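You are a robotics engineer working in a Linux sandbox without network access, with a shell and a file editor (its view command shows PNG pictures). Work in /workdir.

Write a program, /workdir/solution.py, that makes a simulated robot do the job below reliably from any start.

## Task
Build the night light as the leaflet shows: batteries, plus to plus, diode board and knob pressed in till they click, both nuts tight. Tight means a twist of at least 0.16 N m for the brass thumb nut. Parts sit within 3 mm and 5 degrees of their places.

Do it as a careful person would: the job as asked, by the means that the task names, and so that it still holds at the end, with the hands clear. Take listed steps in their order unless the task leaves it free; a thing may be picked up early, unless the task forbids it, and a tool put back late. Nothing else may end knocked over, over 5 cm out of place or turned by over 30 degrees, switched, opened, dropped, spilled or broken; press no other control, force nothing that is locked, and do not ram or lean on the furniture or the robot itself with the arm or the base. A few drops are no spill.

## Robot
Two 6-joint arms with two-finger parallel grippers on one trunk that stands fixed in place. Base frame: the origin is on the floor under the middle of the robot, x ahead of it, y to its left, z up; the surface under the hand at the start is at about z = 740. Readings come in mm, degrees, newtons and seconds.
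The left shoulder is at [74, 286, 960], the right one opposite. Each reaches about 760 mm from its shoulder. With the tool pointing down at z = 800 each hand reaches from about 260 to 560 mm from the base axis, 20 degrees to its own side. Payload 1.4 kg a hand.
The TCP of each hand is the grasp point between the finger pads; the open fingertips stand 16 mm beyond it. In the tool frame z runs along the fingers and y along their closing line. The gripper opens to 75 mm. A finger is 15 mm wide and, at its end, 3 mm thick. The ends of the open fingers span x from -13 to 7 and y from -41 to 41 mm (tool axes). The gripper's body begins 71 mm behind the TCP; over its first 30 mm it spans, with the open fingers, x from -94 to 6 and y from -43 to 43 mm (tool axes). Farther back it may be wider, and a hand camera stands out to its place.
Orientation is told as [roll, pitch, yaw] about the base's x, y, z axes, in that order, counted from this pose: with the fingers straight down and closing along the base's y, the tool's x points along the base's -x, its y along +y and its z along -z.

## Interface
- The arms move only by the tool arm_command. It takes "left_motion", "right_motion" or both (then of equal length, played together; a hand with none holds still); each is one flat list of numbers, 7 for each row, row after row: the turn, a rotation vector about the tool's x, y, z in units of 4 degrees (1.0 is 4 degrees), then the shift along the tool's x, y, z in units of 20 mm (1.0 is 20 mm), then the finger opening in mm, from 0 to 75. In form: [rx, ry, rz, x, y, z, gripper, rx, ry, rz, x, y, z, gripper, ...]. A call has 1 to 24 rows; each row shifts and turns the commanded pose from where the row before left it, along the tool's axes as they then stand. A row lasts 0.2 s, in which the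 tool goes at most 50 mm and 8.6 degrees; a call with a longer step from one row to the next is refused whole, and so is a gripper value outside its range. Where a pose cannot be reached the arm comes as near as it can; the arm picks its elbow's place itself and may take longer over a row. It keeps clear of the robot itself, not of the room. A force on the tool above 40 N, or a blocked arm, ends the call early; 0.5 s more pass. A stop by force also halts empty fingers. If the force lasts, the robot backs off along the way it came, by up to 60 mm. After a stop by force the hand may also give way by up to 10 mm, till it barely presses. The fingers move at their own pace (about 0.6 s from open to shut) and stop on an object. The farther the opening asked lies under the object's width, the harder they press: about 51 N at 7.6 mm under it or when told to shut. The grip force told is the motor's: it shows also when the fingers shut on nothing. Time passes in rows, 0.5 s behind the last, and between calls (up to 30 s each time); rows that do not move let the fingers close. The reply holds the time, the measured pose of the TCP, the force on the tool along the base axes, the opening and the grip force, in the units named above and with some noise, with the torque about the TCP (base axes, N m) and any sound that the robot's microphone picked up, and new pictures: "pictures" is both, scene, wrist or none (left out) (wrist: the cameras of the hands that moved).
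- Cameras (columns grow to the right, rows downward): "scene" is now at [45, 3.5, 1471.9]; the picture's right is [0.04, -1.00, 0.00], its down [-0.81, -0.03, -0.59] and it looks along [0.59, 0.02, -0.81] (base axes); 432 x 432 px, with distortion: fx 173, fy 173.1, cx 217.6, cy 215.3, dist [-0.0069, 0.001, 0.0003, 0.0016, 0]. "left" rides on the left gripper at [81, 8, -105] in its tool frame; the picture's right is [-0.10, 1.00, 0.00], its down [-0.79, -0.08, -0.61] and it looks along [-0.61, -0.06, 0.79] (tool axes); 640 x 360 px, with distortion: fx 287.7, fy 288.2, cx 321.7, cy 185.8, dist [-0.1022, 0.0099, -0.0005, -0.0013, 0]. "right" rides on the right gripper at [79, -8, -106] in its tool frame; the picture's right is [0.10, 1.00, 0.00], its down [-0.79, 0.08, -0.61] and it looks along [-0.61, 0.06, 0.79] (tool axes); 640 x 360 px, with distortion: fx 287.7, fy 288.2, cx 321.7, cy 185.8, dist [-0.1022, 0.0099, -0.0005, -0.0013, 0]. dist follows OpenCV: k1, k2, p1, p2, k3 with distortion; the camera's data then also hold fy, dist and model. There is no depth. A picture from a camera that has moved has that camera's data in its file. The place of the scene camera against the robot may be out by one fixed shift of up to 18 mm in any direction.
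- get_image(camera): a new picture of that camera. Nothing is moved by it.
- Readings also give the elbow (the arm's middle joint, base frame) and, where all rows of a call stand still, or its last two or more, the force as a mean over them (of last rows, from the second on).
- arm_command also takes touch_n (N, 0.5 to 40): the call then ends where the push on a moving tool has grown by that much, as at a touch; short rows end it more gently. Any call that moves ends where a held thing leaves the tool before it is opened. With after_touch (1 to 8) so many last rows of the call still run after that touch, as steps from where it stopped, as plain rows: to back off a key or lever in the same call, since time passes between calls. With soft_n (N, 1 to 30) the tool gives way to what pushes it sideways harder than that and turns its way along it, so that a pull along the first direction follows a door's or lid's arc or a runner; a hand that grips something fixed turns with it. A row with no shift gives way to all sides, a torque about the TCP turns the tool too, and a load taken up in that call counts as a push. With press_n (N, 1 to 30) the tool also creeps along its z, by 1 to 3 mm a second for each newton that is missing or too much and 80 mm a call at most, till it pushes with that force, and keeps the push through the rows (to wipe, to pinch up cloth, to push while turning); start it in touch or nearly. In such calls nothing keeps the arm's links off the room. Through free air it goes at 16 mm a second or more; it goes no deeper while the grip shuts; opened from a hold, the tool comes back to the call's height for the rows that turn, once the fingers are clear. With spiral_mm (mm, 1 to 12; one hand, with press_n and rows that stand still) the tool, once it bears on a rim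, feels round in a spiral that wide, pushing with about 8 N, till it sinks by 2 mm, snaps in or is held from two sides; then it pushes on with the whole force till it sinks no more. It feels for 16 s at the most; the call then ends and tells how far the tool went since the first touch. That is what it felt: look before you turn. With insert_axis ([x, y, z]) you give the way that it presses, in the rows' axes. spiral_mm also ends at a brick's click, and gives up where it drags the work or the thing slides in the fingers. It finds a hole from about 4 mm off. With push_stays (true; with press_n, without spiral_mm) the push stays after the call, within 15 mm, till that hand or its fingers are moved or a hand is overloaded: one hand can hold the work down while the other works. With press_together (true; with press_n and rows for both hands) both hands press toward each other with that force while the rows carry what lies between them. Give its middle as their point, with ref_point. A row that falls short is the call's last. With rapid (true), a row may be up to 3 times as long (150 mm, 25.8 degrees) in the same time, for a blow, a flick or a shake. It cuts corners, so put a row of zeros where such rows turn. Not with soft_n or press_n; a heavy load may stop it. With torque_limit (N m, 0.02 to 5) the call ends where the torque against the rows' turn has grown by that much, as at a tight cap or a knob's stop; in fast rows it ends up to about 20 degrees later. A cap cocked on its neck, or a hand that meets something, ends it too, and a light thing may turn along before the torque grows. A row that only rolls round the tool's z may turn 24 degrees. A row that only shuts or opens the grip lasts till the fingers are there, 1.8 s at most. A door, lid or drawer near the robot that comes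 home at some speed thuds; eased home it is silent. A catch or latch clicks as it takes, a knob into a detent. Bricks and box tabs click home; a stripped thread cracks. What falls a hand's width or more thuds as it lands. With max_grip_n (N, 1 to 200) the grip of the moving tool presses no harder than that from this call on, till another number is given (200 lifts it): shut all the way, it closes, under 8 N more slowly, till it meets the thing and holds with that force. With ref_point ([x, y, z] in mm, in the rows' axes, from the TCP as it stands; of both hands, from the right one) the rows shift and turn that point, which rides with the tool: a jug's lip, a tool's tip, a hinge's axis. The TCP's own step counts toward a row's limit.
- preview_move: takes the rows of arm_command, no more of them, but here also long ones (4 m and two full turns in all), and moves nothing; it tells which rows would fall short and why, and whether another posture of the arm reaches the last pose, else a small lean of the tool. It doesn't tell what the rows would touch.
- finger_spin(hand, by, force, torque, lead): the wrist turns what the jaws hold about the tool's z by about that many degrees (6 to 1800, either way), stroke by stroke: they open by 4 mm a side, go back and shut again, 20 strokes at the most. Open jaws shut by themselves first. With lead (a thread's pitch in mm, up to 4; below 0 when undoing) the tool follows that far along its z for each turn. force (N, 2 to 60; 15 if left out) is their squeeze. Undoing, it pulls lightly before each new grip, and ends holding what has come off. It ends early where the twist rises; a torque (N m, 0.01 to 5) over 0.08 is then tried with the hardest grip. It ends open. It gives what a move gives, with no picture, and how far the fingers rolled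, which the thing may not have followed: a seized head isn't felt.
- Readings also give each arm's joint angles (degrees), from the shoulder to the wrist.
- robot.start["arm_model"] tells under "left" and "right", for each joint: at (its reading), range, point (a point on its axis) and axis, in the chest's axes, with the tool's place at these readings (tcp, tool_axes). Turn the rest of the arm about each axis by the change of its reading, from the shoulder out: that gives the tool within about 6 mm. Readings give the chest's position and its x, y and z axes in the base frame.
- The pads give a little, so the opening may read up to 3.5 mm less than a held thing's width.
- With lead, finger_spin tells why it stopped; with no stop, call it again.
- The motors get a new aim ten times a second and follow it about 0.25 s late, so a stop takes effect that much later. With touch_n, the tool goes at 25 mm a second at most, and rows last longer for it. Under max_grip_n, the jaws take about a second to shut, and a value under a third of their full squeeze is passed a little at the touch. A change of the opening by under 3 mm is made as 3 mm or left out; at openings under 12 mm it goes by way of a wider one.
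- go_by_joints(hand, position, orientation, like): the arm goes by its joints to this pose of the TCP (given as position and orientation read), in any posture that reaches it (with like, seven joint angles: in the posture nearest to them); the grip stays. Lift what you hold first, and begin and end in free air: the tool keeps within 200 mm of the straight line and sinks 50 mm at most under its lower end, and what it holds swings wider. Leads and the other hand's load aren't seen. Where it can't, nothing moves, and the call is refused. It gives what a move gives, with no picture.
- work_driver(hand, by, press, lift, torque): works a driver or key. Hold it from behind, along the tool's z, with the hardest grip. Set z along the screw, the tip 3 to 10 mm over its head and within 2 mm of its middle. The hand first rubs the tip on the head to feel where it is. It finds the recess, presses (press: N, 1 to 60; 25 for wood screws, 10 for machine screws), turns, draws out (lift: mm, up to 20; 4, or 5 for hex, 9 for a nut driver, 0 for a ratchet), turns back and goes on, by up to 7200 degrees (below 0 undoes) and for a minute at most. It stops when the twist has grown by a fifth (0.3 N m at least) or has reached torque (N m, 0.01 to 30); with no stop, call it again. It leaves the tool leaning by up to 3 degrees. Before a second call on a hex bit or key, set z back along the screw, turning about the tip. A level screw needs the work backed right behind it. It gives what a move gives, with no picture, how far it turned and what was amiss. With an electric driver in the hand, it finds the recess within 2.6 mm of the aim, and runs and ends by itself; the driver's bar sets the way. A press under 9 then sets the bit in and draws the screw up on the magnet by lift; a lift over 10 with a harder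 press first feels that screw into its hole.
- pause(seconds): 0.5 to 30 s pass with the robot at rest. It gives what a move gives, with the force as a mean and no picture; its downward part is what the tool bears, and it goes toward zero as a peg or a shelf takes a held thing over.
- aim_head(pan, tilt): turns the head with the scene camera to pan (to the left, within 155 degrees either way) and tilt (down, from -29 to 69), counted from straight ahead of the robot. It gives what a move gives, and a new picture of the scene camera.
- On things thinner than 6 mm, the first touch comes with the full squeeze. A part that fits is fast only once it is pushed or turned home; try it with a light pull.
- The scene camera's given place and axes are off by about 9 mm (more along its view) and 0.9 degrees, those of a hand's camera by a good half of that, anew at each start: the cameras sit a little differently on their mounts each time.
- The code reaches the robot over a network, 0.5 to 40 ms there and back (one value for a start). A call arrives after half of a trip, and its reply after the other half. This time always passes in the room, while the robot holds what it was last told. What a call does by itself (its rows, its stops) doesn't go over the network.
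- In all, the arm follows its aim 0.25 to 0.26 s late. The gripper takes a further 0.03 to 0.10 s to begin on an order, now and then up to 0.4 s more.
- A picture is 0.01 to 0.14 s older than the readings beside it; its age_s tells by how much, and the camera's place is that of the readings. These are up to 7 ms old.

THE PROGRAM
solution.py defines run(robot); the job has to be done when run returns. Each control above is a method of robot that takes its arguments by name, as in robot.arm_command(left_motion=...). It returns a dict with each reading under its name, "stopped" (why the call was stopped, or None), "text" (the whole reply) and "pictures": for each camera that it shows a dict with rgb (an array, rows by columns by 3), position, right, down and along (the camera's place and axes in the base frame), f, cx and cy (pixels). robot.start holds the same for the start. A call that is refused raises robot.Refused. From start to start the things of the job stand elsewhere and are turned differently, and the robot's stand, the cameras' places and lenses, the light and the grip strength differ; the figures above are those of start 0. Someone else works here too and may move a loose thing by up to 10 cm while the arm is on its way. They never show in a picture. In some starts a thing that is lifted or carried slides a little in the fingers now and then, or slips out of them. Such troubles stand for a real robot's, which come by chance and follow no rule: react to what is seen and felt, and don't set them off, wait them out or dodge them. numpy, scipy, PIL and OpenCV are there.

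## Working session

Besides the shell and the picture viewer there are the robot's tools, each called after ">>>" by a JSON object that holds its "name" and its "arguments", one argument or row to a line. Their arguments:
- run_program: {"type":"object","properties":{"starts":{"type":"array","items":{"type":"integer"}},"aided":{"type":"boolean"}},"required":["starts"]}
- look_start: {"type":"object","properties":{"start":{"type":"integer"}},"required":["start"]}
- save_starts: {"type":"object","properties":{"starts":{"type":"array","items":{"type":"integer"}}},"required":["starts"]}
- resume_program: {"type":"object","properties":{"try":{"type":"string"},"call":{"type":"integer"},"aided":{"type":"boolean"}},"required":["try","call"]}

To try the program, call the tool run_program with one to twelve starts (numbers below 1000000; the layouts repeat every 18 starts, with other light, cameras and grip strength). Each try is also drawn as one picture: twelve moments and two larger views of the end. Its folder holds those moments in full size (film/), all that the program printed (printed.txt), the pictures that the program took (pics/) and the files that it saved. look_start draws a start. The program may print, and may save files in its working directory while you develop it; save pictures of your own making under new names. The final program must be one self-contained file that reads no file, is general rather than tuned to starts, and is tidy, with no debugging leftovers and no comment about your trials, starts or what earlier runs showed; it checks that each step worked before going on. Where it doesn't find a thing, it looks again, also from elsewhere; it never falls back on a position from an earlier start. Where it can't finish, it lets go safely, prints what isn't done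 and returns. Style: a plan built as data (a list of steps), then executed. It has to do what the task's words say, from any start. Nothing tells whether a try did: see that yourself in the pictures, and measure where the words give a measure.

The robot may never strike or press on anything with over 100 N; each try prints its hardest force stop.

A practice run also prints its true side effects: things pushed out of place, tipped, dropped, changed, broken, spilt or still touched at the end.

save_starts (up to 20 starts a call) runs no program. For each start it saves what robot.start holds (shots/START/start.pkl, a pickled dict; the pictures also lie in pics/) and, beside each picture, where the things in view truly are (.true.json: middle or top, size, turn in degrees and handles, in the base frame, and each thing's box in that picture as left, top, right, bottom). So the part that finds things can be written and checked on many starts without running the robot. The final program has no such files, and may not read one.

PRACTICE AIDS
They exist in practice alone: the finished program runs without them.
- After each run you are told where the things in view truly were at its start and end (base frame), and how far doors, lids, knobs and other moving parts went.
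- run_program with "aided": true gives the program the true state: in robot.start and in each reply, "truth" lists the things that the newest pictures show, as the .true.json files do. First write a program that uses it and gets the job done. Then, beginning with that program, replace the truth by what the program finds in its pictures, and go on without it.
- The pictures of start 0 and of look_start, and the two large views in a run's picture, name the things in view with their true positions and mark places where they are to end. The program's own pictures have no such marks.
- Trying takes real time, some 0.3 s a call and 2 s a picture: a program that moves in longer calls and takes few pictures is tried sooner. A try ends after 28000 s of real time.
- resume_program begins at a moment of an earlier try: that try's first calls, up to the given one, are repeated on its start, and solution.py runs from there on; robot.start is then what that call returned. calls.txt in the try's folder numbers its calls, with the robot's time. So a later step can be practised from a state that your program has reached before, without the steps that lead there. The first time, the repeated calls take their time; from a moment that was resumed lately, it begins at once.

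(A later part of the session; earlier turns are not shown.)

```bash
cd /workdir; cat src/m1_geometry.py src/m2_shapes.py src/m3_parts.py
```

```text
"""Builds the night light kit with two soft arms and their wrist cameras.

Lengths are in millimetres, angles in degrees, forces in newtons. Poses are 4x4
matrices, twists are [shift, turn]. One Kalman filter holds the errors of both
arms and cameras and the poses of all things; it is fed by fitting edge models
to the pictures. The job itself is the list PLAN at the end of the file.
"""
import contextlib
import functools
import itertools
from typing import Callable, NamedTuple

import cv2
import numpy as np
from scipy.optimize import linprog

RAD = np.pi / 180
TABLE_Z = 740.0
UP = np.array([0.0, 0.0, 1.0])


class Trouble(Exception):
    """A step did not work out; lost is a thing that has to be looked for anew."""

    def __init__(self, message, lost=None):
        super().__init__(message)
        self.lost = lost


# ---------------------------------------------------------------- geometry

def pose(shift=(0, 0, 0), turn=(0, 0, 0)):
    T = np.eye(4)
    T[:3, :3] = cv2.Rodrigues(np.asarray(turn, float) * RAD)[0]
    T[:3, 3] = shift
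    return T


def rx(angle):
    return pose(turn=(angle, 0, 0))


def ry(angle):
    return pose(turn=(0, angle, 0))


def rz(angle):
    return pose(turn=(0, 0, angle))


def at(x=0.0, y=0.0, z=0.0, yaw=0.0):
    return pose((x, y, z), (0, 0, yaw))


def from_twist(twist):
    return pose(twist[:3], twist[3:6])


def to_twist(T):
    return np.r_[T[:3, 3], cv2.Rodrigues(np.ascontiguousarray(T[:3, :3]))[0].ravel() / RAD]


def inverse(T):
    out = np.eye(4)
    out[:3, :3] = T[:3, :3].T
    out[:3, 3] = -T[:3, :3].T @ T[:3, 3]
    return out


def moved(T, points):
    return np.asarray(points, float) @ T[:3, :3].T + T[:3, 3]


def shifted(T, shift):
    out = T.copy()
    out[..., :3, 3] += shift
    return out


def adjoint(T):
    """Carries a twist from the frame T into the frame that T is given in."""
    out = np.zeros((6, 6))
    out[:3, :3] = out[3:, 3:] = T[:3, :3]
    out[:3, 3:] = RAD * np.cross(T[:3, 3], T[:3, :3].T).T
    return out


def yaw_of(T):
    return np.arctan2(T[1, 0], T[0, 0]) / RAD


def tilt_of(T):
    return np.arccos(np.clip(T[2, 2], -1, 1)) / RAD


def wrapped(angle):
    return (angle + 180) % 360 - 180


def unit(v):
    v = np.asarray(v, float)
    return v / (np.linalg.norm(v, axis=-1, keepdims=True) + 1e-12)


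# -------------------------------------------------------------- kinematics

DOWN = ry(180)
WRIST_TO_TCP = np.array([44.0, 0.0, 166.3])
FLANGE_TO_TOOL = DOWN @ pose(WRIST_TO_TCP)
UPPER_ARM, FOREARM, FOREARM_BEND, WRIST_LINK = 264.0, np.hypot(245, 60), np.arctan2(60, 245), 74.0
JOINT_LOW = np.array([-140.0, -22, 20, -86, 10, -116])
JOINT_HIGH = np.array([160.0, 112, 168, 86, 170, 116])
STAND_FRONT, STAND_TOP = 167.0, 866.0
HAND_CORNERS = np.array([(x, way * y, z) for way in (1, -1) for x, y, z in (
    (7, 45, 16), (7, 52, -45), (-15, 45, 0), (-35, 48, -20), (-55, 52, -35), (-75, 52, -44), (-98, 52, -48),
    (66, 22, -88), (96, 22, -88), (96, 22, -122))], float)
STIFFNESS = np.array([80.0, 80, 80, 10, 10, 10]) * RAD


def shoulder(sign):
    return np.array([60.0, 300.0 * sign, 960.0])


def read_pose(reply, side):
    roll, pitch, yaw = reply[side + "_orientation"]
    return pose(reply[side + "_position"]) @ rz(yaw) @ ry(pitch) @ rx(roll) @ DOWN


def pose_reading(T):
    """The position and the orientation that a tool pose reads as."""
    R = T @ DOWN
    angles = np.array([np.arctan2(R[2, 1], R[2, 2]), -np.arcsin(R[2, 0]), np.arctan2(R[1, 0], R[0, 0])]) / RAD
    return {"position": T[:3, 3].tolist(), "orientation": angles.tolist()}


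def hinge(shift, axis, angle):
    """Poses that shift and then turn about a coordinate axis, for angles of any shape."""
    T = np.zeros(np.shape(angle) + (4, 4)) + np.eye(4)
    i, j = (axis + 1) % 3, (axis + 2) % 3
    T[..., i, i] = T[..., j, j] = np.cos(angle * RAD)
    T[..., j, i], T[..., i, j], T[..., :3, 3] = np.sin(angle * RAD), -np.sin(angle * RAD), shift
    return T


def chain(sign, q):
    """The tool's pose, and a point and the axis of each joint, for joint angles of any leading shape."""
    links = ((shoulder(sign), 2, -sign, 0), ((20, 0, 0), 1, 1, 0), ((0, 0, UPPER_ARM), 1, 1, 90),
             ((245, 0, 60), 1, 1, 90), ((0, 0, -WRIST_LINK), 0, sign, 90), ((0, 0, 0), 2, sign, 0))
    T, points, axes = np.eye(4), [], []
    for angle, (shift, axis, way, zero) in zip(np.moveaxis(q, -1, 0), links):
        T = T @ hinge(shift, axis, way * (angle - zero))
        points.append(T[..., :3, 3])
        axes.append(way * T[..., :3, axis])
    return T @ FLANGE_TO_TOOL, np.stack(points, -2), np.stack(axes, -2)


def joints_for(sign, T):
    """Joint angles for tool poses of any leading shape; NaN where out of reach."""
    R = T[..., :3, :3]
    w = T[..., :3, 3] - R @ WRIST_TO_TCP - shoulder(sign)
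    swing = np.arctan2(w[..., 1], w[..., 0])
    c, s = np.cos(swing)[..., None], np.sin(swing)[..., None]
    M = R @ DOWN[:3, :3]
    ahead, across = c * M[..., 0, :] + s * M[..., 1, :], c * M[..., 1, :] - s * M[..., 0, :]
    pitch = np.arctan2(ahead[..., 2], M[..., 2, 2])
    lean = np.arcsin(np.clip(-across[..., 2], -1, 1))
    roll = np.arctan2(across[..., 0], across[..., 1])
    out = np.hypot(w[..., 0], w[..., 1]) + WRIST_LINK * np.sin(pitch) - 20
    up = w[..., 2] + WRIST_LINK * np.cos(pitch)
    cosine = (out ** 2 + up ** 2 - UPPER_ARM ** 2 - FOREARM ** 2) / (2 * UPPER_ARM * FOREARM)
    bend = np.where(abs(cosine) < 1, np.arccos(np.clip(cosine, -1, 1)), np.nan)
    q2 = np.arctan2(out, up) - np.arctan2(FOREARM * np.sin(bend), UPPER_ARM + FOREARM * np.cos(bend))
    q3 = bend + FOREARM_BEND
    return np.stack([-sign * swing, q2, q3, pitch + np.pi - q2 - q3,
                     np.pi / 2 + sign * lean, sign * roll], -1) / RAD


def read_motors(reply, side, sign):
    """The joint angles that agree best with both the rounded angles and the rounded pose of a reply."""
    q = np.delete(reply[side + "_joint angles"], 2)
    (tool, points, axes), T = chain(sign, q), read_pose(reply, side)
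    J = np.c_[RAD * np.cross(axes, tool[:3, 3] - points), axes]
    miss = np.r_[(T - tool)[:3, 3], to_twist(T @ inverse(tool))[3:]]
    return q + np.linalg.solve(J @ J.T + np.eye(6), J @ miss)


def joint_room(q):
    """Degrees left to the nearest joint limit."""
    return np.nan_to_num(np.minimum(q - JOINT_LOW, JOINT_HIGH - q), nan=-99).min(-1)


def stand_gap(sign, q, sink=0.0):
    """How far the hand stays from the robot's own stand, even if it is sent lower by sink."""
    tool = chain(sign, q)[0]
    corners = HAND_CORNERS @ np.swapaxes(tool[..., :3, :3], -1, -2) + tool[..., None, :3, 3]
    return np.maximum(corners[..., 0] - STAND_FRONT, corners[..., 2] - sink - STAND_TOP).min(-1)


def weight_torques(sign, q):
    """Roughly the torques (N m) that the arm's own weight puts on joints 2 to 5."""
    tool, points, axes = chain(sign, q)
    masses = ((1.0, moved(tool, (-44, 0, -110)), 5), (0.8, points[3], 3), (1.2, points[2], 2))
    out = np.zeros(6)
    for mass, centre, last in masses:
        out[:last] += (axes * np.cross(centre - points, (0, 0, -9.8e-3 * mass))).sum(1)[:last]
    return out[1:5]


# ------------------------------------------------------------- edge models
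# A shape gives the edges that show from an eye point, one row for each sample:
# position, tangent, outward direction, and the colour in which the inside is
# richer than the outside.

DARK, LIGHT, GREY = (-1, -1, -1), (1, 1, 1), (-1, -0.3, 0.3)
WHITE, WOOD, WALNUT = (0, 0.3, 1), (1, 1, 0.5), (1, 0.2, -0.6)
YELLOW, BRASS, ORANGE = (0.6, 0.5, -1), (0.25, 0.1, -1), (0.6, -0.1, -1)
BLUE, GREEN, RUSSET = (-1, -0.4, 0.8), (-1, 0.5, -0.6), (0.8, -1, -0.3)


def rounded(half_x, half_y, radius=0.0, centre=(0, 0), step=3.0):
    """Points and outward normals along a rectangle with round corners."""
    points, normals = [], []
    for normal, reach, half in (((1, 0), half_x, half_y), ((0, 1), half_y, half_x),
                                ((-1, 0), half_x, half_y), ((0, -1), half_y, half_x)):
        normal, along = np.array(normal, float), np.array([-normal[1], normal[0]], float)
        count = int(round(2 * (half - radius) / step))
        for s in (np.arange(count) + 0.5) / max(count, 1) * 2 - 1:
            points.append(normal * reach + along * s * (half - radius))
            normals.append(normal)
        count = max(3, int(round(radius * np.pi / 2 / step))) if radius else 0
        for angle in (np.arange(count) + 0.5) / max(count, 1) * np.pi / 2:
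            out = normal * np.cos(angle) + along * np.sin(angle)
            points.append(normal * (reach - radius) + along * (half - radius) + out * radius)
            normals.append(out)
    return np.array(points) + centre, np.array(normals)


def circle(radius, centre=(0, 0), step=2.0):
    return rounded(radius, radius, radius, centre, step)


def polygon(corners, step=3.0):
    """Points and outward normals along an open, counter-clockwise chain of corners."""
    points, normals = [], []
    for a, b in zip(np.array(corners[:-1], float), np.array(corners[1:], float)):
        count = max(1, int(np.linalg.norm(b - a) / step))
        for s in (np.arange(count) + 1) / (count + 1):
            points.append(a + (b - a) * s)
            normals.append(unit([b[1] - a[1], a[0] - b[0]]))
    return np.array(points), np.array(normals)


def stroke(half_x, half_y, centre, count=3):
    """Points and outward normals on the two sides of a stroke along y."""
    points = [(way * half_x, y) for way in (1, -1) for y in np.linspace(-half_y, half_y, count)]
    return np.array(points) + centre, np.sign(points) * (1, 0)


def inward(outline):
    return outline[0], -outline[1]


def flat_edges(outline, z, colour):
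    points, normals = outline
    zero = np.zeros(len(points))
    return np.c_[points, zero + z, -normals[:, 1], normals[:, 0], zero, normals, zero,
                 np.tile(unit(colour), (len(points), 1))]


def mark(outline, z, colour):
    """An outline that shows whole on a top face."""
    edges = flat_edges(outline, z, colour)
    return lambda eye: edges


def prism(outline, bottom, top, colour, top_colour=None):
    """The silhouette of an upright wall."""
    low, high = flat_edges(outline, bottom, colour), flat_edges(outline, top, top_colour or colour)

    def seen(eye):
        facing = (unit(eye - high[:, :3]) * high[:, 6:9]).sum(1)
        near, far = (low, high) if eye[2] > (bottom + top) / 2 else (high, low)
        return np.r_[near[facing > 0.06], far[facing < 0]]
    return seen


def brink(outline, z, colour, least=0.1):
    """The upper edge of a wall, where that wall shows."""
    edges = flat_edges(outline, z, colour)
    return lambda eye: edges[(unit(eye - edges[:, :3]) * edges[:, 6:9]).sum(1) > least]


def rod(start, end, radius, colour, step=2.0):
    """The two side lines of a cylinder."""
    start, end = np.array(start, float), np.array(end, float)
    axis, count = unit(end - start), max(2, int(np.linalg.norm(end - start) / step))
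    spine = start + (end - start) * ((np.arange(count) + 0.5) / count)[:, None]

    def seen(eye):
        toward = eye - start - axis * ((eye - start) @ axis)
        sine = radius / max(np.linalg.norm(toward), radius * 1.01)
        sides = [unit(toward) * sine + np.cross(axis, unit(toward)) * way * np.sqrt(1 - sine ** 2)
                 for way in (1, -1)]
        return np.concatenate([np.c_[spine + out * radius, np.tile(np.r_[axis, out, unit(colour)], (count, 1))]
                               for out in sides])
    return seen


def turned(T, shape):
    """A shape that is given in the frame T."""
    back = inverse(T)

    def seen(eye):
        e = shape(moved(back, eye))
        return np.c_[moved(T, e[:, :3]), e[:, 3:6] @ T[:3, :3].T, e[:, 6:9] @ T[:3, :3].T, e[:, 9:]]
    return seen


def box(x, y, z):
    return np.array([x, y, z], float).T


# The outer front edge and the inner back edge of a finger, from its tip on:
# tool x, distance from the pad's plane, tool z.
FINGER_FRONT = np.array([(6.7, 2.8, 15.8), (7.0, 7.4, -11.4), (8.6, 16.0, -36.5)])
FINGER_BACK = np.array([(-3.9, 0.2, 16.6), (-17.7, 0.2, 1.1), (-46.8, 2.0, -32.0)])


def finger_edges(opening):
    rows = []
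    for way in (1, -1):
        def place(p):
            return np.array([p[0], way * (p[1] + opening / 2), p[2]])
        tip = [FINGER_FRONT[0] * (1, 0.35, 1), FINGER_FRONT[0] * (1, 0.65, 1)]
        lines = [(tip, (0, 0, 1), 3), (FINGER_FRONT[0:2], (0, way, 0), 12), (FINGER_FRONT[1:3], (0, way, 0), 16)]
        if opening > 28:
            lines += [(FINGER_BACK[0:2], (0, -way, 0), 12), (FINGER_BACK[1:3], (0, -way, 0), 12)]
        for (a, b), out, count in lines:
            a, b = place(a), place(b)
            rows += [np.r_[a + (b - a) * s, unit(b - a), out, unit(DARK)] for s in np.linspace(0.12, 0.88, count)]
    return np.array(rows)


def hand_solids(opening):
    """Boxes that cover a hand up to its wrist, in the tool's frame."""
    slabs = ((-12, 6, 8, 18), (-20, 8, 0, 8), (-30, 10, -12, 0), (-44, 15, -26, -12), (-70, 22, -42, -26), (-98, 28, -52, -42))
    fingers = [box((back, 9), sorted((way * opening / 2, way * (opening / 2 + thick))), zs) for back, thick, *zs in slabs for way in (1, -1)]
    return fingers + [box((-100, 9), (-52, 52), (-86, -48)), box((-100, 12), (-55, 55), (-290, -86)), box((0, 108), (-28, 28), (-135, -79))]


def finger_corners(opening, way):
    """Corners of the two convex pieces of a finger."""
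    inner = FINGER_FRONT * (1, 0, 1)
    root = [(7, 30, -52), (7, 0, -52), (-90, 0, -48), (-90, 25, -48)]
    pieces = (np.r_[FINGER_FRONT[:2], inner[:2], FINGER_BACK[:2]],
              np.r_[FINGER_FRONT[1:], inner[1:], FINGER_BACK[1:], root])
    return [(piece + (0, opening / 2, 0)) * (1, way, 1) for piece in pieces]


# ------------------------------------------------------------------- parts
# Every part has its origin in the middle of its underside, with x along its
# length; a battery has it in its centre, with x toward the plus end.

FEET, BASE_WEIGHT = 3.0, 7.0
SLATE_TOP, DECK, LAYER = 7.75, 14.55, 10.0
POST_X, POST_TOP, SHAFT_X, SHAFT_TOP = 104.0, 52.0, -24.0, 55.0
SLOT_X, SLOT_PITCH = 40.0, 16.0
CLIP_X, CLIP_Y, CLIP_FLOOR = -62.0, 11.5, 18.2
RAIL_TOP = 16.0
PLATE, WINDOW = rounded(117, 29, 10.3), inward(rounded(92, 23.1))


class Kind:
    """What one sort of thing looks like, the boxes that it fills, and the axis about which it is round.

    If it is boxy, the boxes also tell which of its own edges it hides.
    """

    def __init__(self, name, shapes, solids, spins=None, boxy=True):
        self.name, self.shapes, self.solids, self.spins = name, shapes, np.array(solids), spins
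        self.boxy = boxy and spins is None
        self.low, self.high = self.solids[:, 0].min(0), self.solids[:, 1].max(0)
        self.corners = np.array(list(itertools.product(*zip(self.low, self.high))))

    def edges(self, eye):
        return np.concatenate([shape(eye) for shape in self.shapes])


def post_holes():
    return [mark(circle(3.05, (x, 0), 1.5), LAYER, DARK) for x in (-POST_X, POST_X)]


def slots(z):
    return [mark(rounded(40, 1.95, 0, (SLOT_X, y), 2.5), z, DARK) for y in (-SLOT_PITCH, 0, SLOT_PITCH)]


def ring_solids(bottom, top):
    return ([box((-92, 92), ys, (bottom, top)) for ys in ((-29, -23), (23, 29))]
            + [box(xs, (-29, 29), (bottom, top)) for xs in ((-117, -92), (92, 117))])


def base_kind(layers):
    """The base with so many of its three layers on it."""
    top = DECK + layers * LAYER
    shapes = [prism(rounded(125, 45), -0.4, SLATE_TOP, DARK)]
    shapes += [mark(stroke(1.1, 1.6, (x, -37)), 8.5, LIGHT) for x in (-24, -13, -9, -4.1, 3.1, 9.5, 20.6, 24.6, 29.5)]
    shapes += [[mark(PLATE, top, WALNUT)],
               [mark(PLATE, top, WALNUT), brink(WINDOW, top, LIGHT)],
               [prism(rim, top - LAYER, top, WHITE) for rim in (PLATE, WINDOW)],
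               [mark(PLATE, top, WOOD), *slots(top), brink(PLATE, top - LAYER, DARK, 0.3), brink(PLATE, top - 2 * LAYER, LIGHT, 0.3)]][layers]
    solids = [box((-125, 125), (-45, 45), (-FEET, SLATE_TOP)), box((-28, -20), (-4, 4), (DECK, SHAFT_TOP)),
              box((-117, 117), (-29, 29), (SLATE_TOP, top if layers == 3 else DECK))]
    solids += [box((x - 3, x + 3), (-3, 3), (DECK, POST_TOP)) for x in (-POST_X, POST_X)]
    if layers < 3:
        shapes += [prism(rounded(6.5, 6.5, 0, (SHAFT_X - 0.4, 0), 2), DECK, 27.2, GREEN)]
        solids += [box((-31, -17), (-7, 7), (DECK, 27))]
        solids += [box((x - 1, x + 1), (y - 5, y + 5), (DECK, 28.5)) for x in (-89, -35) for y in (-CLIP_Y, CLIP_Y)]
        solids += [box((-66, -58), (y - 2, y + 2), (DECK, 30)) for y in (-20.5, -2.2, 2.2, 20.5)]
        solids += ring_solids(DECK, top) if layers else [box((x - 2, x + 2), (-2, 2), (DECK, 23)) for x in (SLOT_X - 35, SLOT_X + 35)]
    for y in () if layers else (-CLIP_Y, CLIP_Y):
        shapes += [mark(rounded(3.9, 1.3, 0, (-79, y), 2), DECK, LIGHT), mark(stroke(1.2, 2.5, (-45, y + 0.6), 2), DECK, LIGHT),
                   mark(stroke(3.5, 0.3, (-45, y + 0.6), 2), DECK, LIGHT), prism(stroke(8, 5, (CLIP_X, y), 5), DECK, CLIP_FLOOR, GREY)]
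    return Kind("base", shapes, solids)


def frame_kind(name, wall, face=None):
    shapes = [prism(rim, 0, LAYER, wall, face) for rim in (PLATE, WINDOW)] + [brink(rim, LAYER, LIGHT) for rim in (PLATE, WINDOW) if face]
    return Kind(name, shapes + post_holes(), ring_solids(0, LAYER))


def top_kind():
    shapes = [mark(PLATE, LAYER, WOOD), mark(circle(4.3, (SHAFT_X, 0), 1.5), LAYER, DARK)]
    return Kind("top plate", shapes + slots(LAYER) + post_holes(), [box((-117, 117), (-29, 29), (0, LAYER))])


def diode_kind():
    lamps = [mark(rounded(2.2, 2.2, 0, (x, y), 4), 10.6, YELLOW) for x in (-32, -16, 0, 16, 32) for y in (-16, 0, 16)]
    return Kind("diode board", lamps + [mark(rounded(48, 21, 3.5), 10, WHITE)], [box((-48, 48), (-21, 21), (0, 10))])


def battery_kind():
    lying = ry(90)

    def rim(x, colour, way, on_skyline):
        """The arc of the mantle at x, with the colour on its side against the way."""
        ring = flat_edges(circle(7, step=1.5), 0, colour)
        radial = ring[:, 6:9] @ lying[:3, :3].T
        edges = np.c_[radial * 6.75 + (x, 0, 0), np.cross((1, 0, 0), radial), np.tile((way, 0, 0), (len(ring), 1)), ring[:, 9:]]

        def seen(eye):
            facing = (unit(eye - edges[:, :3]) * radial).sum(1)
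            if on_skyline and (eye[0] - x) * way > 0:
                return np.c_[edges[:, :6], radial, edges[:, 9:]][facing < -0.35]
            return edges[facing > 0.35]
        return seen
    shapes = [rod((-24, 0, 0), (8, 0, 0), 6.85, BLUE), rod((11, 0, 0), (23, 0, 0), 7.2, WHITE),
              rim(-25, BLUE, -1, True), rim(9.7, BLUE, 1, False), rim(23.8, WHITE, 1, True)]
    return Kind("battery", shapes, [box((-25, 25), (-7, 7), (-7, 7))], spins=0)


def round_kind(name, radius, bottom, top, colour):
    shapes = [prism(circle(radius, step=1.0), bottom, top, colour), rod((0, 0, bottom + 1), (0, 0, top - 1), radius + 0.1, colour)]
    return Kind(name, shapes, [box((-radius, radius), (-radius, radius), (0, 14))], spins=2)


def pane_kind(name, colour, half_outline):
    """A pane stands in its x-z plane; the outline runs up its +x side from the shoulder."""
    corners = [(0, 0), (39, 0), (39, 18), *half_outline]
    faces = turned(rx(90), prism(polygon(corners + [(-x, z) for x, z in corners[-2::-1]]), -2, 2, colour))
    ends, rim = flat_edges(stroke(46, 1.2, (0, 0), 4), 18, colour), polygon(half_outline, 1)[0]

    def seen(eye):
        edges = np.r_[faces(eye), ends]
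        x, y, z = (edges[:, :3] + np.multiply.outer(np.arange(-89, 90, 2), unit(eye - edges[:, :3]))).T
        top = np.interp(abs(x), *np.transpose(half_outline[:0:-1]), right=0)
        return edges[~((abs(y) < 1.9) & (z < top - 0.5) & (z > np.where(abs(x) < 38.5, 0.5, 18.5))).any(1)]
    levels = np.r_[18, np.linspace(half_outline[1][1], half_outline[-1][1], 7)]
    slabs = [(rim[rim[:, 1] > low + 2, 0].max(), (low, high)) for low, high in itertools.pairwise(levels)]
    return Kind(name, [seen], [box((-half, half), (-2, 2), zs) for half, zs in [(39, (0, 18)), *slabs]], boxy=False)


STAGES = [base_kind(layers) for layers in range(4)]
BASE, TOP, DIODE, BATTERY = STAGES[0], top_kind(), diode_kind(), battery_kind()
WALNUT_FRAME = frame_kind("walnut frame", DARK, RUSSET)
WHITE_FRAME = frame_kind("white frame", WHITE)
LAYERS = [WALNUT_FRAME, WHITE_FRAME, TOP]
NUT = round_kind("nut", 11.55, 3.7, 13.4, BRASS)
KNOB = round_kind("knob", 9.65, -0.6, 13.1, DARK)
SUN = [(27 * np.cos(a * RAD), 32 + 27 * np.sin(a * RAD)) for a in range(0, 91, 10)]
ORANGE_PANE = pane_kind("orange pane", ORANGE, [(46, 18), (46, 31)] + SUN)
GREEN_PANE = pane_kind("green pane", GREEN, [(46, 18), (46, 46.5), (33, 78), (21, 52), (0, 94)])
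BLUE_PANE = pane_kind("blue pane", BLUE, [(46, 18), (46, 82), (32, 104), (22, 94), (0, 128)])
PANES = [ORANGE_PANE, GREEN_PANE, BLUE_PANE]
PANE_BOARD = Kind("pane board",
                  [mark(polygon([(-135, -8), (-135, -122)], 4), 6, WALNUT), mark(polygon([(-127, -130), (127, -130)], 4), 6, WALNUT),
                   mark(polygon([(135, -122), (135, -8)], 4), 6, WALNUT), mark(polygon([(135, 8), (135, 122)], 4), 20, WALNUT),
                   mark(polygon([(127, 130), (-127, 130)], 4), 20, WALNUT), mark(polygon([(-135, 122), (-135, 8)], 4), 20, WALNUT),
                   brink(polygon([(-127, 0), (127, 0)], 4), 20, LIGHT)],
                  [box((-135, 135), (-130, 130), (0, 6)), box((-135, 135), (0, 130), (0, 20))]
                  + [box((-99, -79), (y - 1.5, y + 1.5), (0, 10)) for y in (-40, -60, -90, -110)])
FRAME_BOARD = Kind("frame board", [mark(rounded(135, 130, 8, step=4), 6, WALNUT)],
                   [box((-135, 135), (-130, 130), (0, 6))] + [box((x - 5, x + 5), (-126, 126), (0, RAIL_TOP)) for x in (-96, 96)])
```

```bash
cd /workdir; cat src/m4_belief.py
```

```text
# ------------------------------------------------------------------ belief

class Belief:
    """Error-state Kalman filter. Its members own a slice of the state each."""

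    SIZE = 200

    def __init__(self):
        self.P = np.zeros((self.SIZE, self.SIZE))
        self.members, self.used = [], 0

    def enrol(self, member, count):
        self.members.append(member)
        self.used += count
        return slice(self.used - count, self.used)

    def reset(self, slot, covariance):
        self.P[slot, :] = self.P[:, slot] = 0
        self.P[slot, slot] = covariance

    @contextlib.contextmanager
    def supposing(self):
        """Whatever is learnt within this context is forgotten after it."""
        saved = [(owner, {name: value.copy() if isinstance(value, np.ndarray) else value for name, value in vars(owner).items()})
                 for owner in (self, *self.members)]
        yield
        for owner, state in saved:
            vars(owner).update(state)

    def absorb(self, linearise, information, gradient):
        """Takes in a quadratic cost on a deviation; linearise() gives the deviation and its Jacobian."""
        total = np.zeros(self.SIZE)
        for _ in range(3):
            deviation, A = linearise()
            gain = self.P @ A.T @ np.linalg.inv(np.eye(len(A)) + information @ A @ self.P @ A.T)
            step = -gain @ (gradient + information @ (deviation - A @ total)) - total
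            total += step
            for member in self.members:
                member.correct(step[member.slot])
        self.P -= gain @ information @ A @ self.P
        self.P = (self.P + self.P.T) / 2


class Thing:
    """A thing whose pose is known relative to its holder: an arm, another thing or the room."""

    def __init__(self, belief, kind):
        self.belief, self.kind, self.name = belief, kind, kind.name
        self.holder, self.local, self.known = None, np.eye(4), False
        self.slot = belief.enrol(self, 6)

    @property
    def pose(self):
        return self.local if self.holder is None else self.holder.pose @ self.local

    @property
    def position(self):
        return self.pose[:3, 3]

    def correct(self, step):
        self.local = self.local @ from_twist(step)

    def twists(self):
        """How the state's errors move the thing in the room."""
        out = np.zeros((6, Belief.SIZE)) if self.holder is None else self.holder.twists()
        out[:, self.slot] += adjoint(self.pose)
        return out

    def noise(self, sigma, frame):
        A = adjoint(inverse(self.pose) @ (pose(self.position) if frame is None else frame)) * sigma
        if self.kind.spins is not None:
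            A[3 + self.kind.spins] = 0
        return A @ A.T

    def put(self, T, sigma, holder=None, frame=None):
        """Sets the pose, with errors sigma in the given frame (the room's axes by default)."""
        self.holder, self.known = holder, True
        self.local = T if holder is None else inverse(holder.pose) @ T
        self.belief.reset(self.slot, self.noise(sigma, frame))

    def forget(self):
        """Leaves the pose as a mere hint of where to look."""
        self.local, self.holder, self.known = self.pose, None, False

    def loosen(self, sigma, frame=None):
        self.belief.P[self.slot, self.slot] += self.noise(sigma, frame)


def camera_pose(picture):
    left, _, right = np.linalg.svd(np.array([picture[k] for k in ("right", "down", "along")]).T)
    T = pose(picture["position"])
    T[:3, :3] = left @ right
    return T


class ArmModel:
    """Where an arm's tool and camera truly are, given the motors' readings."""

    OFFSET, SAG, MOUNT, LENS, SLACK, STANCE = (slice(a, b) for a, b in itertools.pairwise((0, 6, 10, 16, 19, 25, 31)))
    SIGMA = np.array([0.5, 0.25, 0.2, 2.7, 1.8, 2.7, 0.03, 0.06, 0.25, 0.3, 3, 3, 6, 0.5, 0.4, 0.4, 0.4, 1.5, 1.5])
    SLACK_SIGMA = np.array([0.13, 0.08, 0.1, 0.13, 0.13, 0.13])
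    BACKLASH = np.array([0.17, 0.07, 0.05, 0.11, 0.12, 0.11])

    def __init__(self, belief, side, reply, picture):
        self.belief, self.side, self.sign = belief, side, 1 if side == "left" else -1
        self.slot, self.errors = belief.enrol(self, 31), np.zeros(31)
        self.errors[self.SAG] = 0.05, 0.1, 0.8, 0.5
        # However far the joints are off, the tool's place reads about right in the middle of the arm's range.
        self.middle = at(400, 300 * self.sign, 850)
        home = joints_for(self.sign, self.middle @ DOWN)
        tool, points, axes = chain(self.sign, home)
        self.errors[self.STANCE] = *(tool - chain(self.sign, home + self.bias(home))[0])[:3, 3], 0, -0.55, 0
        spread = np.eye(31)
        spread[self.STANCE][:3, self.OFFSET] = -RAD * np.cross(axes, tool[:3, 3] - points).T
        spread *= np.r_[self.SIGMA, self.SLACK_SIGMA, 1.5, 1.5, 1.5, 0.2, 0.3, 0]
        belief.reset(self.slot, spread @ spread.T)
        self.mount = inverse(read_pose(reply, side)) @ camera_pose(picture)
        self.motors = read_motors(reply, side, self.sign)
        self.lag, self.opening = np.zeros(6), reply[side + "_opening"]

    def correct(self, step):
        self.errors += step

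    def bias(self, motors):
        """True joint angles less the motors' angles, apart from the backlash."""
        out = self.errors[self.OFFSET] + self.errors[self.SLACK]
        out[1:5] += self.errors[self.SAG] * weight_torques(self.sign, motors)
        return out

    @property
    def stance(self):
        """How the whole arm is displaced."""
        return self.middle @ from_twist(self.errors[self.STANCE]) @ inverse(self.middle)

    def chain(self, joints):
        """The tool's pose and the joints' points and axes, for true joint angles."""
        (tool, points, axes), T = chain(self.sign, joints), self.stance
        return T @ tool, moved(T, points), axes @ T[:3, :3].T

    def joints_for(self, T):
        """True joint angles for tool poses."""
        return joints_for(self.sign, inverse(self.stance) @ T)

    @property
    def joints(self):
        return self.motors + self.bias(self.motors) - self.BACKLASH * self.lag

    @property
    def pose(self):
        return self.chain(self.joints)[0]

    @property
    def eye(self):
        """The camera's pose in the tool's frame."""
        return self.mount @ from_twist(self.errors[self.MOUNT])

    @property
    def camera(self):
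        return self.pose @ self.eye

    @property
    def lens(self):
        return self.errors[self.LENS]

    def twists(self):
        _, points, axes = self.chain(self.joints)
        screws = np.c_[RAD * np.cross(points, axes), axes].T
        out = np.zeros((6, Belief.SIZE))
        own = out[:, self.slot]
        own[:, self.OFFSET] = own[:, self.SLACK] = screws
        own[:, self.SAG] = screws[:, 1:5] * weight_torques(self.sign, self.motors)
        own[:, self.STANCE] = adjoint(self.middle)
        return out

    def camera_twists(self):
        """How the state's errors move the camera and change its lens."""
        out = np.r_[self.twists(), np.zeros((3, Belief.SIZE))]
        own = out[:, self.slot]
        own[:6, self.MOUNT] = adjoint(self.camera)
        own[6:, self.LENS] = np.eye(3)
        return out

    def strain(self, degrees):
        """Allows for the arm having been bent by a load."""
        index = np.arange(Belief.SIZE)[self.slot][self.SLACK]
        self.belief.P[index, index] += degrees ** 2

    def take_reading(self, reply, command=None):
        """Follows the motors; the play in a joint is partly drawn anew when it moves."""
        motors = read_motors(reply, self.side, self.sign)
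        travel = abs(motors - self.motors)
        self.lag = np.clip(self.lag + np.where(travel > 0.08, motors - self.motors, 0) / 0.2, -1, 1)
        if command is not None:
            self.lag = np.where(travel > 1, np.clip((command - motors) * 2, -1, 1), self.lag)
        keep = np.exp(-travel.max() / 25) * np.where(travel > 0.08, 0.9, 0.99)
        index = np.arange(Belief.SIZE)[self.slot][self.SLACK]
        self.errors[self.SLACK] *= keep
        P = self.belief.P
        P[index, :] *= keep[:, None]
        P[:, index] *= keep
        P[index, index] += (1 - keep ** 2) * self.SLACK_SIGMA ** 2
        self.motors, self.opening = motors, reply[self.side + "_opening"]


# ------------------------------------------------------------------ vision

def sample(image, pixels, how=cv2.INTER_LINEAR):
    pixels = np.asarray(pixels, np.float32)
    flat = pixels.reshape(-1, pixels.shape[-2], 2)
    return cv2.remap(image, flat, None, how).reshape(pixels.shape[:-1] + image.shape[2:])


def hidden(points, eye, T, solids, margin=-0.4):
    """Which points lie behind boxes, given in the frame T, as seen from the eye."""
    back = inverse(T)
    start = moved(back, points)[:, None]
    ray = moved(back, eye) - start
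    ray = np.where(abs(ray) < 1e-9, 1e-9, ray)
    a, b = (solids[:, 0] - margin - start) / ray, (solids[:, 1] + margin - start) / ray
    enter, leave = np.minimum(a, b).max(2), np.maximum(a, b).min(2)
    return ((enter < leave) & (leave > 0.02) & (enter < 1)).any(1)


class Hand:
    """An arm's hand, as a thing of exactly known pose."""

    name, known, holder = "hand", True, None

    def __init__(self, arm):
        edges = finger_edges(arm.opening)
        self.kind = Kind(self.name, [lambda eye: edges], hand_solids(arm.opening))
        self.arm, self.twists = arm, arm.twists

    @property
    def pose(self):
        return self.arm.pose


class View:
    """One picture. It is valid until its camera moves."""

    def __init__(self, source, picture, things):
        self.source, self.picture, self.things = source, picture, things
        self.rgb = picture["rgb"]
        self.smooth = cv2.GaussianBlur(self.rgb.astype(np.float32), (0, 0), 0.8)
        self.slopes = [cv2.Sobel(self.smooth, cv2.CV_32F, dx, 1 - dx, scale=1 / 8) for dx in (1, 0)]
        self.draw_mask()

    def draw_mask(self):
        """Marks the pixels that show the room rather than the gripper."""
        self.free = np.ones(self.rgb.shape[:2], np.uint8)
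        if isinstance(self.source, ArmModel):
            body = np.array([(x, y, -56) for x in (-98, 7) for y in (-50, 0, 50)] + [(7, -50, -70), (7, 50, -70)])
            for corners in [body] + [c for way in (1, -1) for c in finger_corners(self.source.opening, way)]:
                pixels = self.project(moved(inverse(self.source.eye), corners))
                cv2.fillConvexPoly(self.free, cv2.convexHull(pixels.round().astype(np.int32)), 0)
            self.free[-60:] = 0
            self.free = cv2.erode(self.free, np.ones((9, 9)))

    def project(self, points, lens_change=0):
        """Pixels of points in the camera's frame."""
        zoom, right, down = self.source.lens + lens_change
        p = self.picture
        k1, k2, p1, p2, k3 = p["dist"]
        depth = np.maximum(points[..., 2], 0.45 * np.hypot(points[..., 0], points[..., 1]) + 1)
        x, y = points[..., 0] / depth, points[..., 1] / depth
        r = x * x + y * y
        bend = 1 + r * (k1 + r * (k2 + r * k3))
        return np.stack([p["f"] * (1 + zoom / 100) * (x * bend + 2 * p1 * x * y + p2 * (r + 2 * x * x)) + p["cx"] + right,
                         p["fy"] * (1 + zoom / 100) * (y * bend + 2 * p2 * x * y + p1 * (r + 2 * y * y)) + p["cy"] + down], -1)

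    def pixels(self, points):
        return self.project(moved(inverse(self.source.camera), points))

    def shows(self, pixels, margin=4):
        return ((pixels > margin) & (pixels < np.array(self.free.shape[::-1]) - 1 - margin)).all(-1)

    def open_to(self, points, but=None):
        """Which points of the room are in plain sight."""
        pixels = self.pixels(points)
        good = self.shows(pixels)
        good[good] = self.free[tuple(pixels[good].round().astype(int).T[::-1])] > 0
        eye = self.source.camera[:3, 3]
        for other in self.things:
            if other.known and other is not but and good.any():
                margin = 1.3 if other.holder is self.source else -0.4
                good[good] = ~hidden(points[good], eye, other.pose, other.kind.solids, margin)
        return good

    def visible_edges(self, thing, relative):
        eye = inverse(relative)[:3, 3]
        edges = thing.kind.edges(eye)
        if not isinstance(thing, Hand):
            edges = edges[self.open_to(moved(self.source.camera @ relative, edges[:, :3]), but=thing)]
            if thing.kind.boxy:
                edges = edges[~hidden(edges[:, :3], eye, np.eye(4), thing.kind.solids)]
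        return edges

    def prominence(self, thing):
        """How much of a thing shows, and from how near."""
        relative = inverse(self.source.camera) @ thing.pose
        return len(self.visible_edges(thing, relative)) / np.linalg.norm(relative[:3, 3])

    def outline(self, edges, relative, lens_change):
        """Pixels of edge samples and their outward normals in the picture."""
        here, ahead, outside = (self.project(moved(relative, edges[:, :3] + 0.05 * step), lens_change)
                                for step in (0, edges[:, 3:6], edges[:, 6:9]))
        normals = unit((ahead - here)[:, ::-1] * (1, -1))
        return here, normals * np.where((normals * (outside - here)).sum(1) < 0, -1, 1)[:, None]

    def contrast(self, pixels, normals, colours, how=cv2.INTER_LINEAR):
        """How steeply the colours fall off along the normals."""
        return -sum((sample(slope, pixels, how) * colours).sum(-1) * normals[..., k] for k, slope in enumerate(self.slopes))

    def slide(self, pixels, normals, colours, reach, swing):
        """Shifts and turns an outline in the picture to where it meets the most contrast."""
        pick = slice(None, None, 1 + len(pixels) // 120)
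        centre = pixels.mean(0)
        radius = np.linalg.norm(pixels - centre, axis=1).max()
        steps = np.arange(-int(reach / 2), int(reach / 2) + 1) * 2.0
        shifts = np.stack(np.meshgrid(steps, steps), -1).reshape(-1, 1, 2)
        best, count = (-np.inf, pixels), min(6, int(swing * RAD * radius / 3))
        for angle in np.arange(-count, count + 1) * swing / max(count, 1):
            placed = (pixels - centre) @ rz(angle)[:2, :2].T + centre
            score = np.clip(self.contrast(placed[pick] + shifts, normals[pick], colours[pick]), -3, 7).mean(1)
            score -= 0.3 * ((shifts ** 2).sum((1, 2)) / reach ** 2 + (angle / swing) ** 2)
            if score.max() > best[0]:
                best = score.max(), placed + shifts[score.argmax()]
        return best[1]

    def snap(self, pixels, normals, colours, reach):
        """The nearest strong edge along each normal, and its strength."""
        offsets = np.arange(-reach - 0.5, reach + 0.6, 0.5)
        slope = self.contrast(pixels[:, None] + normals[:, None] * offsets[:, None],
                              normals[:, None], colours[:, None], cv2.INTER_CUBIC)
        before, mid, after = slope[:, :-2], slope[:, 1:-1], slope[:, 2:]
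        peaks = np.where((mid >= before) & (mid > after), mid, 0) * np.exp(-0.5 * (offsets[1:-1] / reach) ** 2)
        k = np.arange(len(pixels)), peaks.argmax(1)
        offset = offsets[1:-1][k[1]] + 0.25 * (before[k] - after[k]) / np.minimum(before[k] - 2 * mid[k] + after[k], -1e-6)
        return pixels + normals * np.clip(offset, -reach - 1, reach + 1)[:, None], peaks[k]

    def relation(self, thing):
        """The thing's pose in the camera, and how the state's errors change it and the lens."""
        A = self.source.camera_twists()
        A[:6] = adjoint(inverse(thing.pose)) @ (thing.twists() - A[:6])
        return inverse(self.source.camera) @ thing.pose, A

    def fit(self, thing):
        """Fits a thing's edges near where it is believed to be; None if too little of it shows."""
        start, A = self.relation(thing)
        prior = 2 * A @ self.source.belief.P @ A.T
        edges = self.visible_edges(thing, start)
        if len(edges) < 14:
            return None

        def distances(change, points, targets, normals):
            def across(c):
                return ((self.project(moved(start @ from_twist(c), points), c[6:]) - targets) * normals).sum(1)
            errors = across(change)
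            return errors, np.array([(across(change + 1e-3 * e) - errors) / 1e-3 for e in np.eye(9)]).T

        change = np.zeros(9)
        pixels, normals = self.outline(edges, start, 0)
        J = distances(change, edges[:, :3], pixels, normals)[1]
        spread = 2.2 * np.sqrt(((J @ prior) * J).sum(1).max())
        reaches = [r for r in (7, 4.5) if r < spread] + [3, 2]
        if spread > 6:
            reaches.insert(0, None)
        for reach in reaches:
            relative = start @ from_twist(change)
            edges = self.visible_edges(thing, relative)
            if len(edges) < 14:
                return None
            pixels, normals = self.outline(edges, relative, change[6:])
            if reach is None:
                swing = min(12.0, 2 * np.sqrt(np.diag(prior)[3:6].max())) + 0.1
                targets, trust = self.slide(pixels, normals, edges[:, 9:], min(spread, 50), swing), np.ones(len(edges))
            else:
                targets, strength = self.snap(pixels, normals, edges[:, 9:], reach)
                trust = np.where(strength > 1.5, np.minimum(strength / 6, 1), 0)
            scale, bloat = 0.15 * (reach or 40) + 0.1, 0.0
            for _ in range(3):
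                errors, J = distances(change, edges[:, :3], targets, normals)
                weights = trust / (1 + ((errors - bloat) / scale) ** 2) / (0.3 ** 2 * max(1, len(edges) / 40))
                # Blur moves all edges in or out by a common amount, which is left open.
                common = weights / (weights.sum() + 0.35 ** -2)
                weighted = J * weights[:, None] - np.outer(weights, common @ J)
                information, gradient = J.T @ weighted, errors @ weighted
                step = -prior @ np.linalg.solve(np.eye(9) + information @ prior, gradient - information @ change) - change
                change, gradient, errors = change + step, gradient + information @ step, errors + J @ step
                bloat = common @ errors
        matched = (trust > 0) & (abs(errors - bloat) < 0.8)
        # The model's size and squareness are only so good, which matters for small things.
        blur = 0.4 / np.linalg.norm(edges[:, :3] - edges[:, :3].mean(0), axis=1).max()
        depth = np.r_[inverse(relative)[:3, 3] * blur, np.zeros(6)]
        flaws = np.outer(depth, depth) + np.diag(np.r_[[0.08] * 3, [0.3 * blur / RAD] * 3, 0, 0, 0] ** 2)
        soften = np.linalg.inv(np.eye(9) + information @ flaws)
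        return Fit(start @ from_twist(change), self.source.lens + change[6:], soften @ information, soften @ gradient,
                   matched.mean(), matched.sum(), np.sqrt(max(-change @ gradient, 0)))

    def track(self, thing, slip=None, frame=None, least=0.55, only_slips=False, scales=(0, 0.25, 1)):
        """Corrects the belief by this picture. True if the thing is there, False if not, None if out of sight.

        Where that explains the picture better, the thing is taken to have slipped, by about slip in the frame.
        """
        belief, best = self.source.belief, None
        before, seen = belief.P.copy(), None
        for scale in (0,) if slip is None else scales:
            if scale:
                thing.loosen(np.multiply(slip, scale), frame)
            found = self.fit(thing)
            if found:
                seen = False
                if found.surprise < 5 and (not best or found.beats(best[0])):
                    best = found, scale, belief.P.copy()
            belief.P[:] = before
            if best and best[0].share > 0.94:
                break
        note(f"    [{CALLS[0]}{self.source.side[0]}] {thing.name} {bool(best and best[0].share >= least) or seen}", best and f"{best[0].share:.2f}/{best[0].count}/{best[0].surprise:.1f} slip {best[1]}", "" if best or not found else f"{found.share:.2f}/{found.count}/{found.surprise:.1f}")  # dbg
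        if not best or best[0].share < least:
            return seen
        if best[1] or not only_slips:
            belief.P[:] = best[2]
            self.accept(thing, best[0])
        return True

    def accept(self, thing, found):
        def linearise():
            relative, A = self.relation(thing)
            return np.r_[to_twist(inverse(found.relative) @ relative), self.source.lens - found.lens], A
        self.source.belief.absorb(linearise, found.information, found.gradient)


class Fit:
    """The outcome of fitting an edge model: the pose in the camera and the cost around it."""

    def __init__(self, relative, lens, information, gradient, share, count, surprise):
        self.relative, self.lens, self.information, self.gradient = relative, lens, information, gradient
        self.share, self.count, self.surprise = share, count, surprise

    def beats(self, other):
        """Whether it matches clearly more edges than another fit, and leaves clearly fewer unmatched."""
        return self.count > 1.04 * other.count + 3 and 1 - self.share < 0.75 * (1 - other.share)
```

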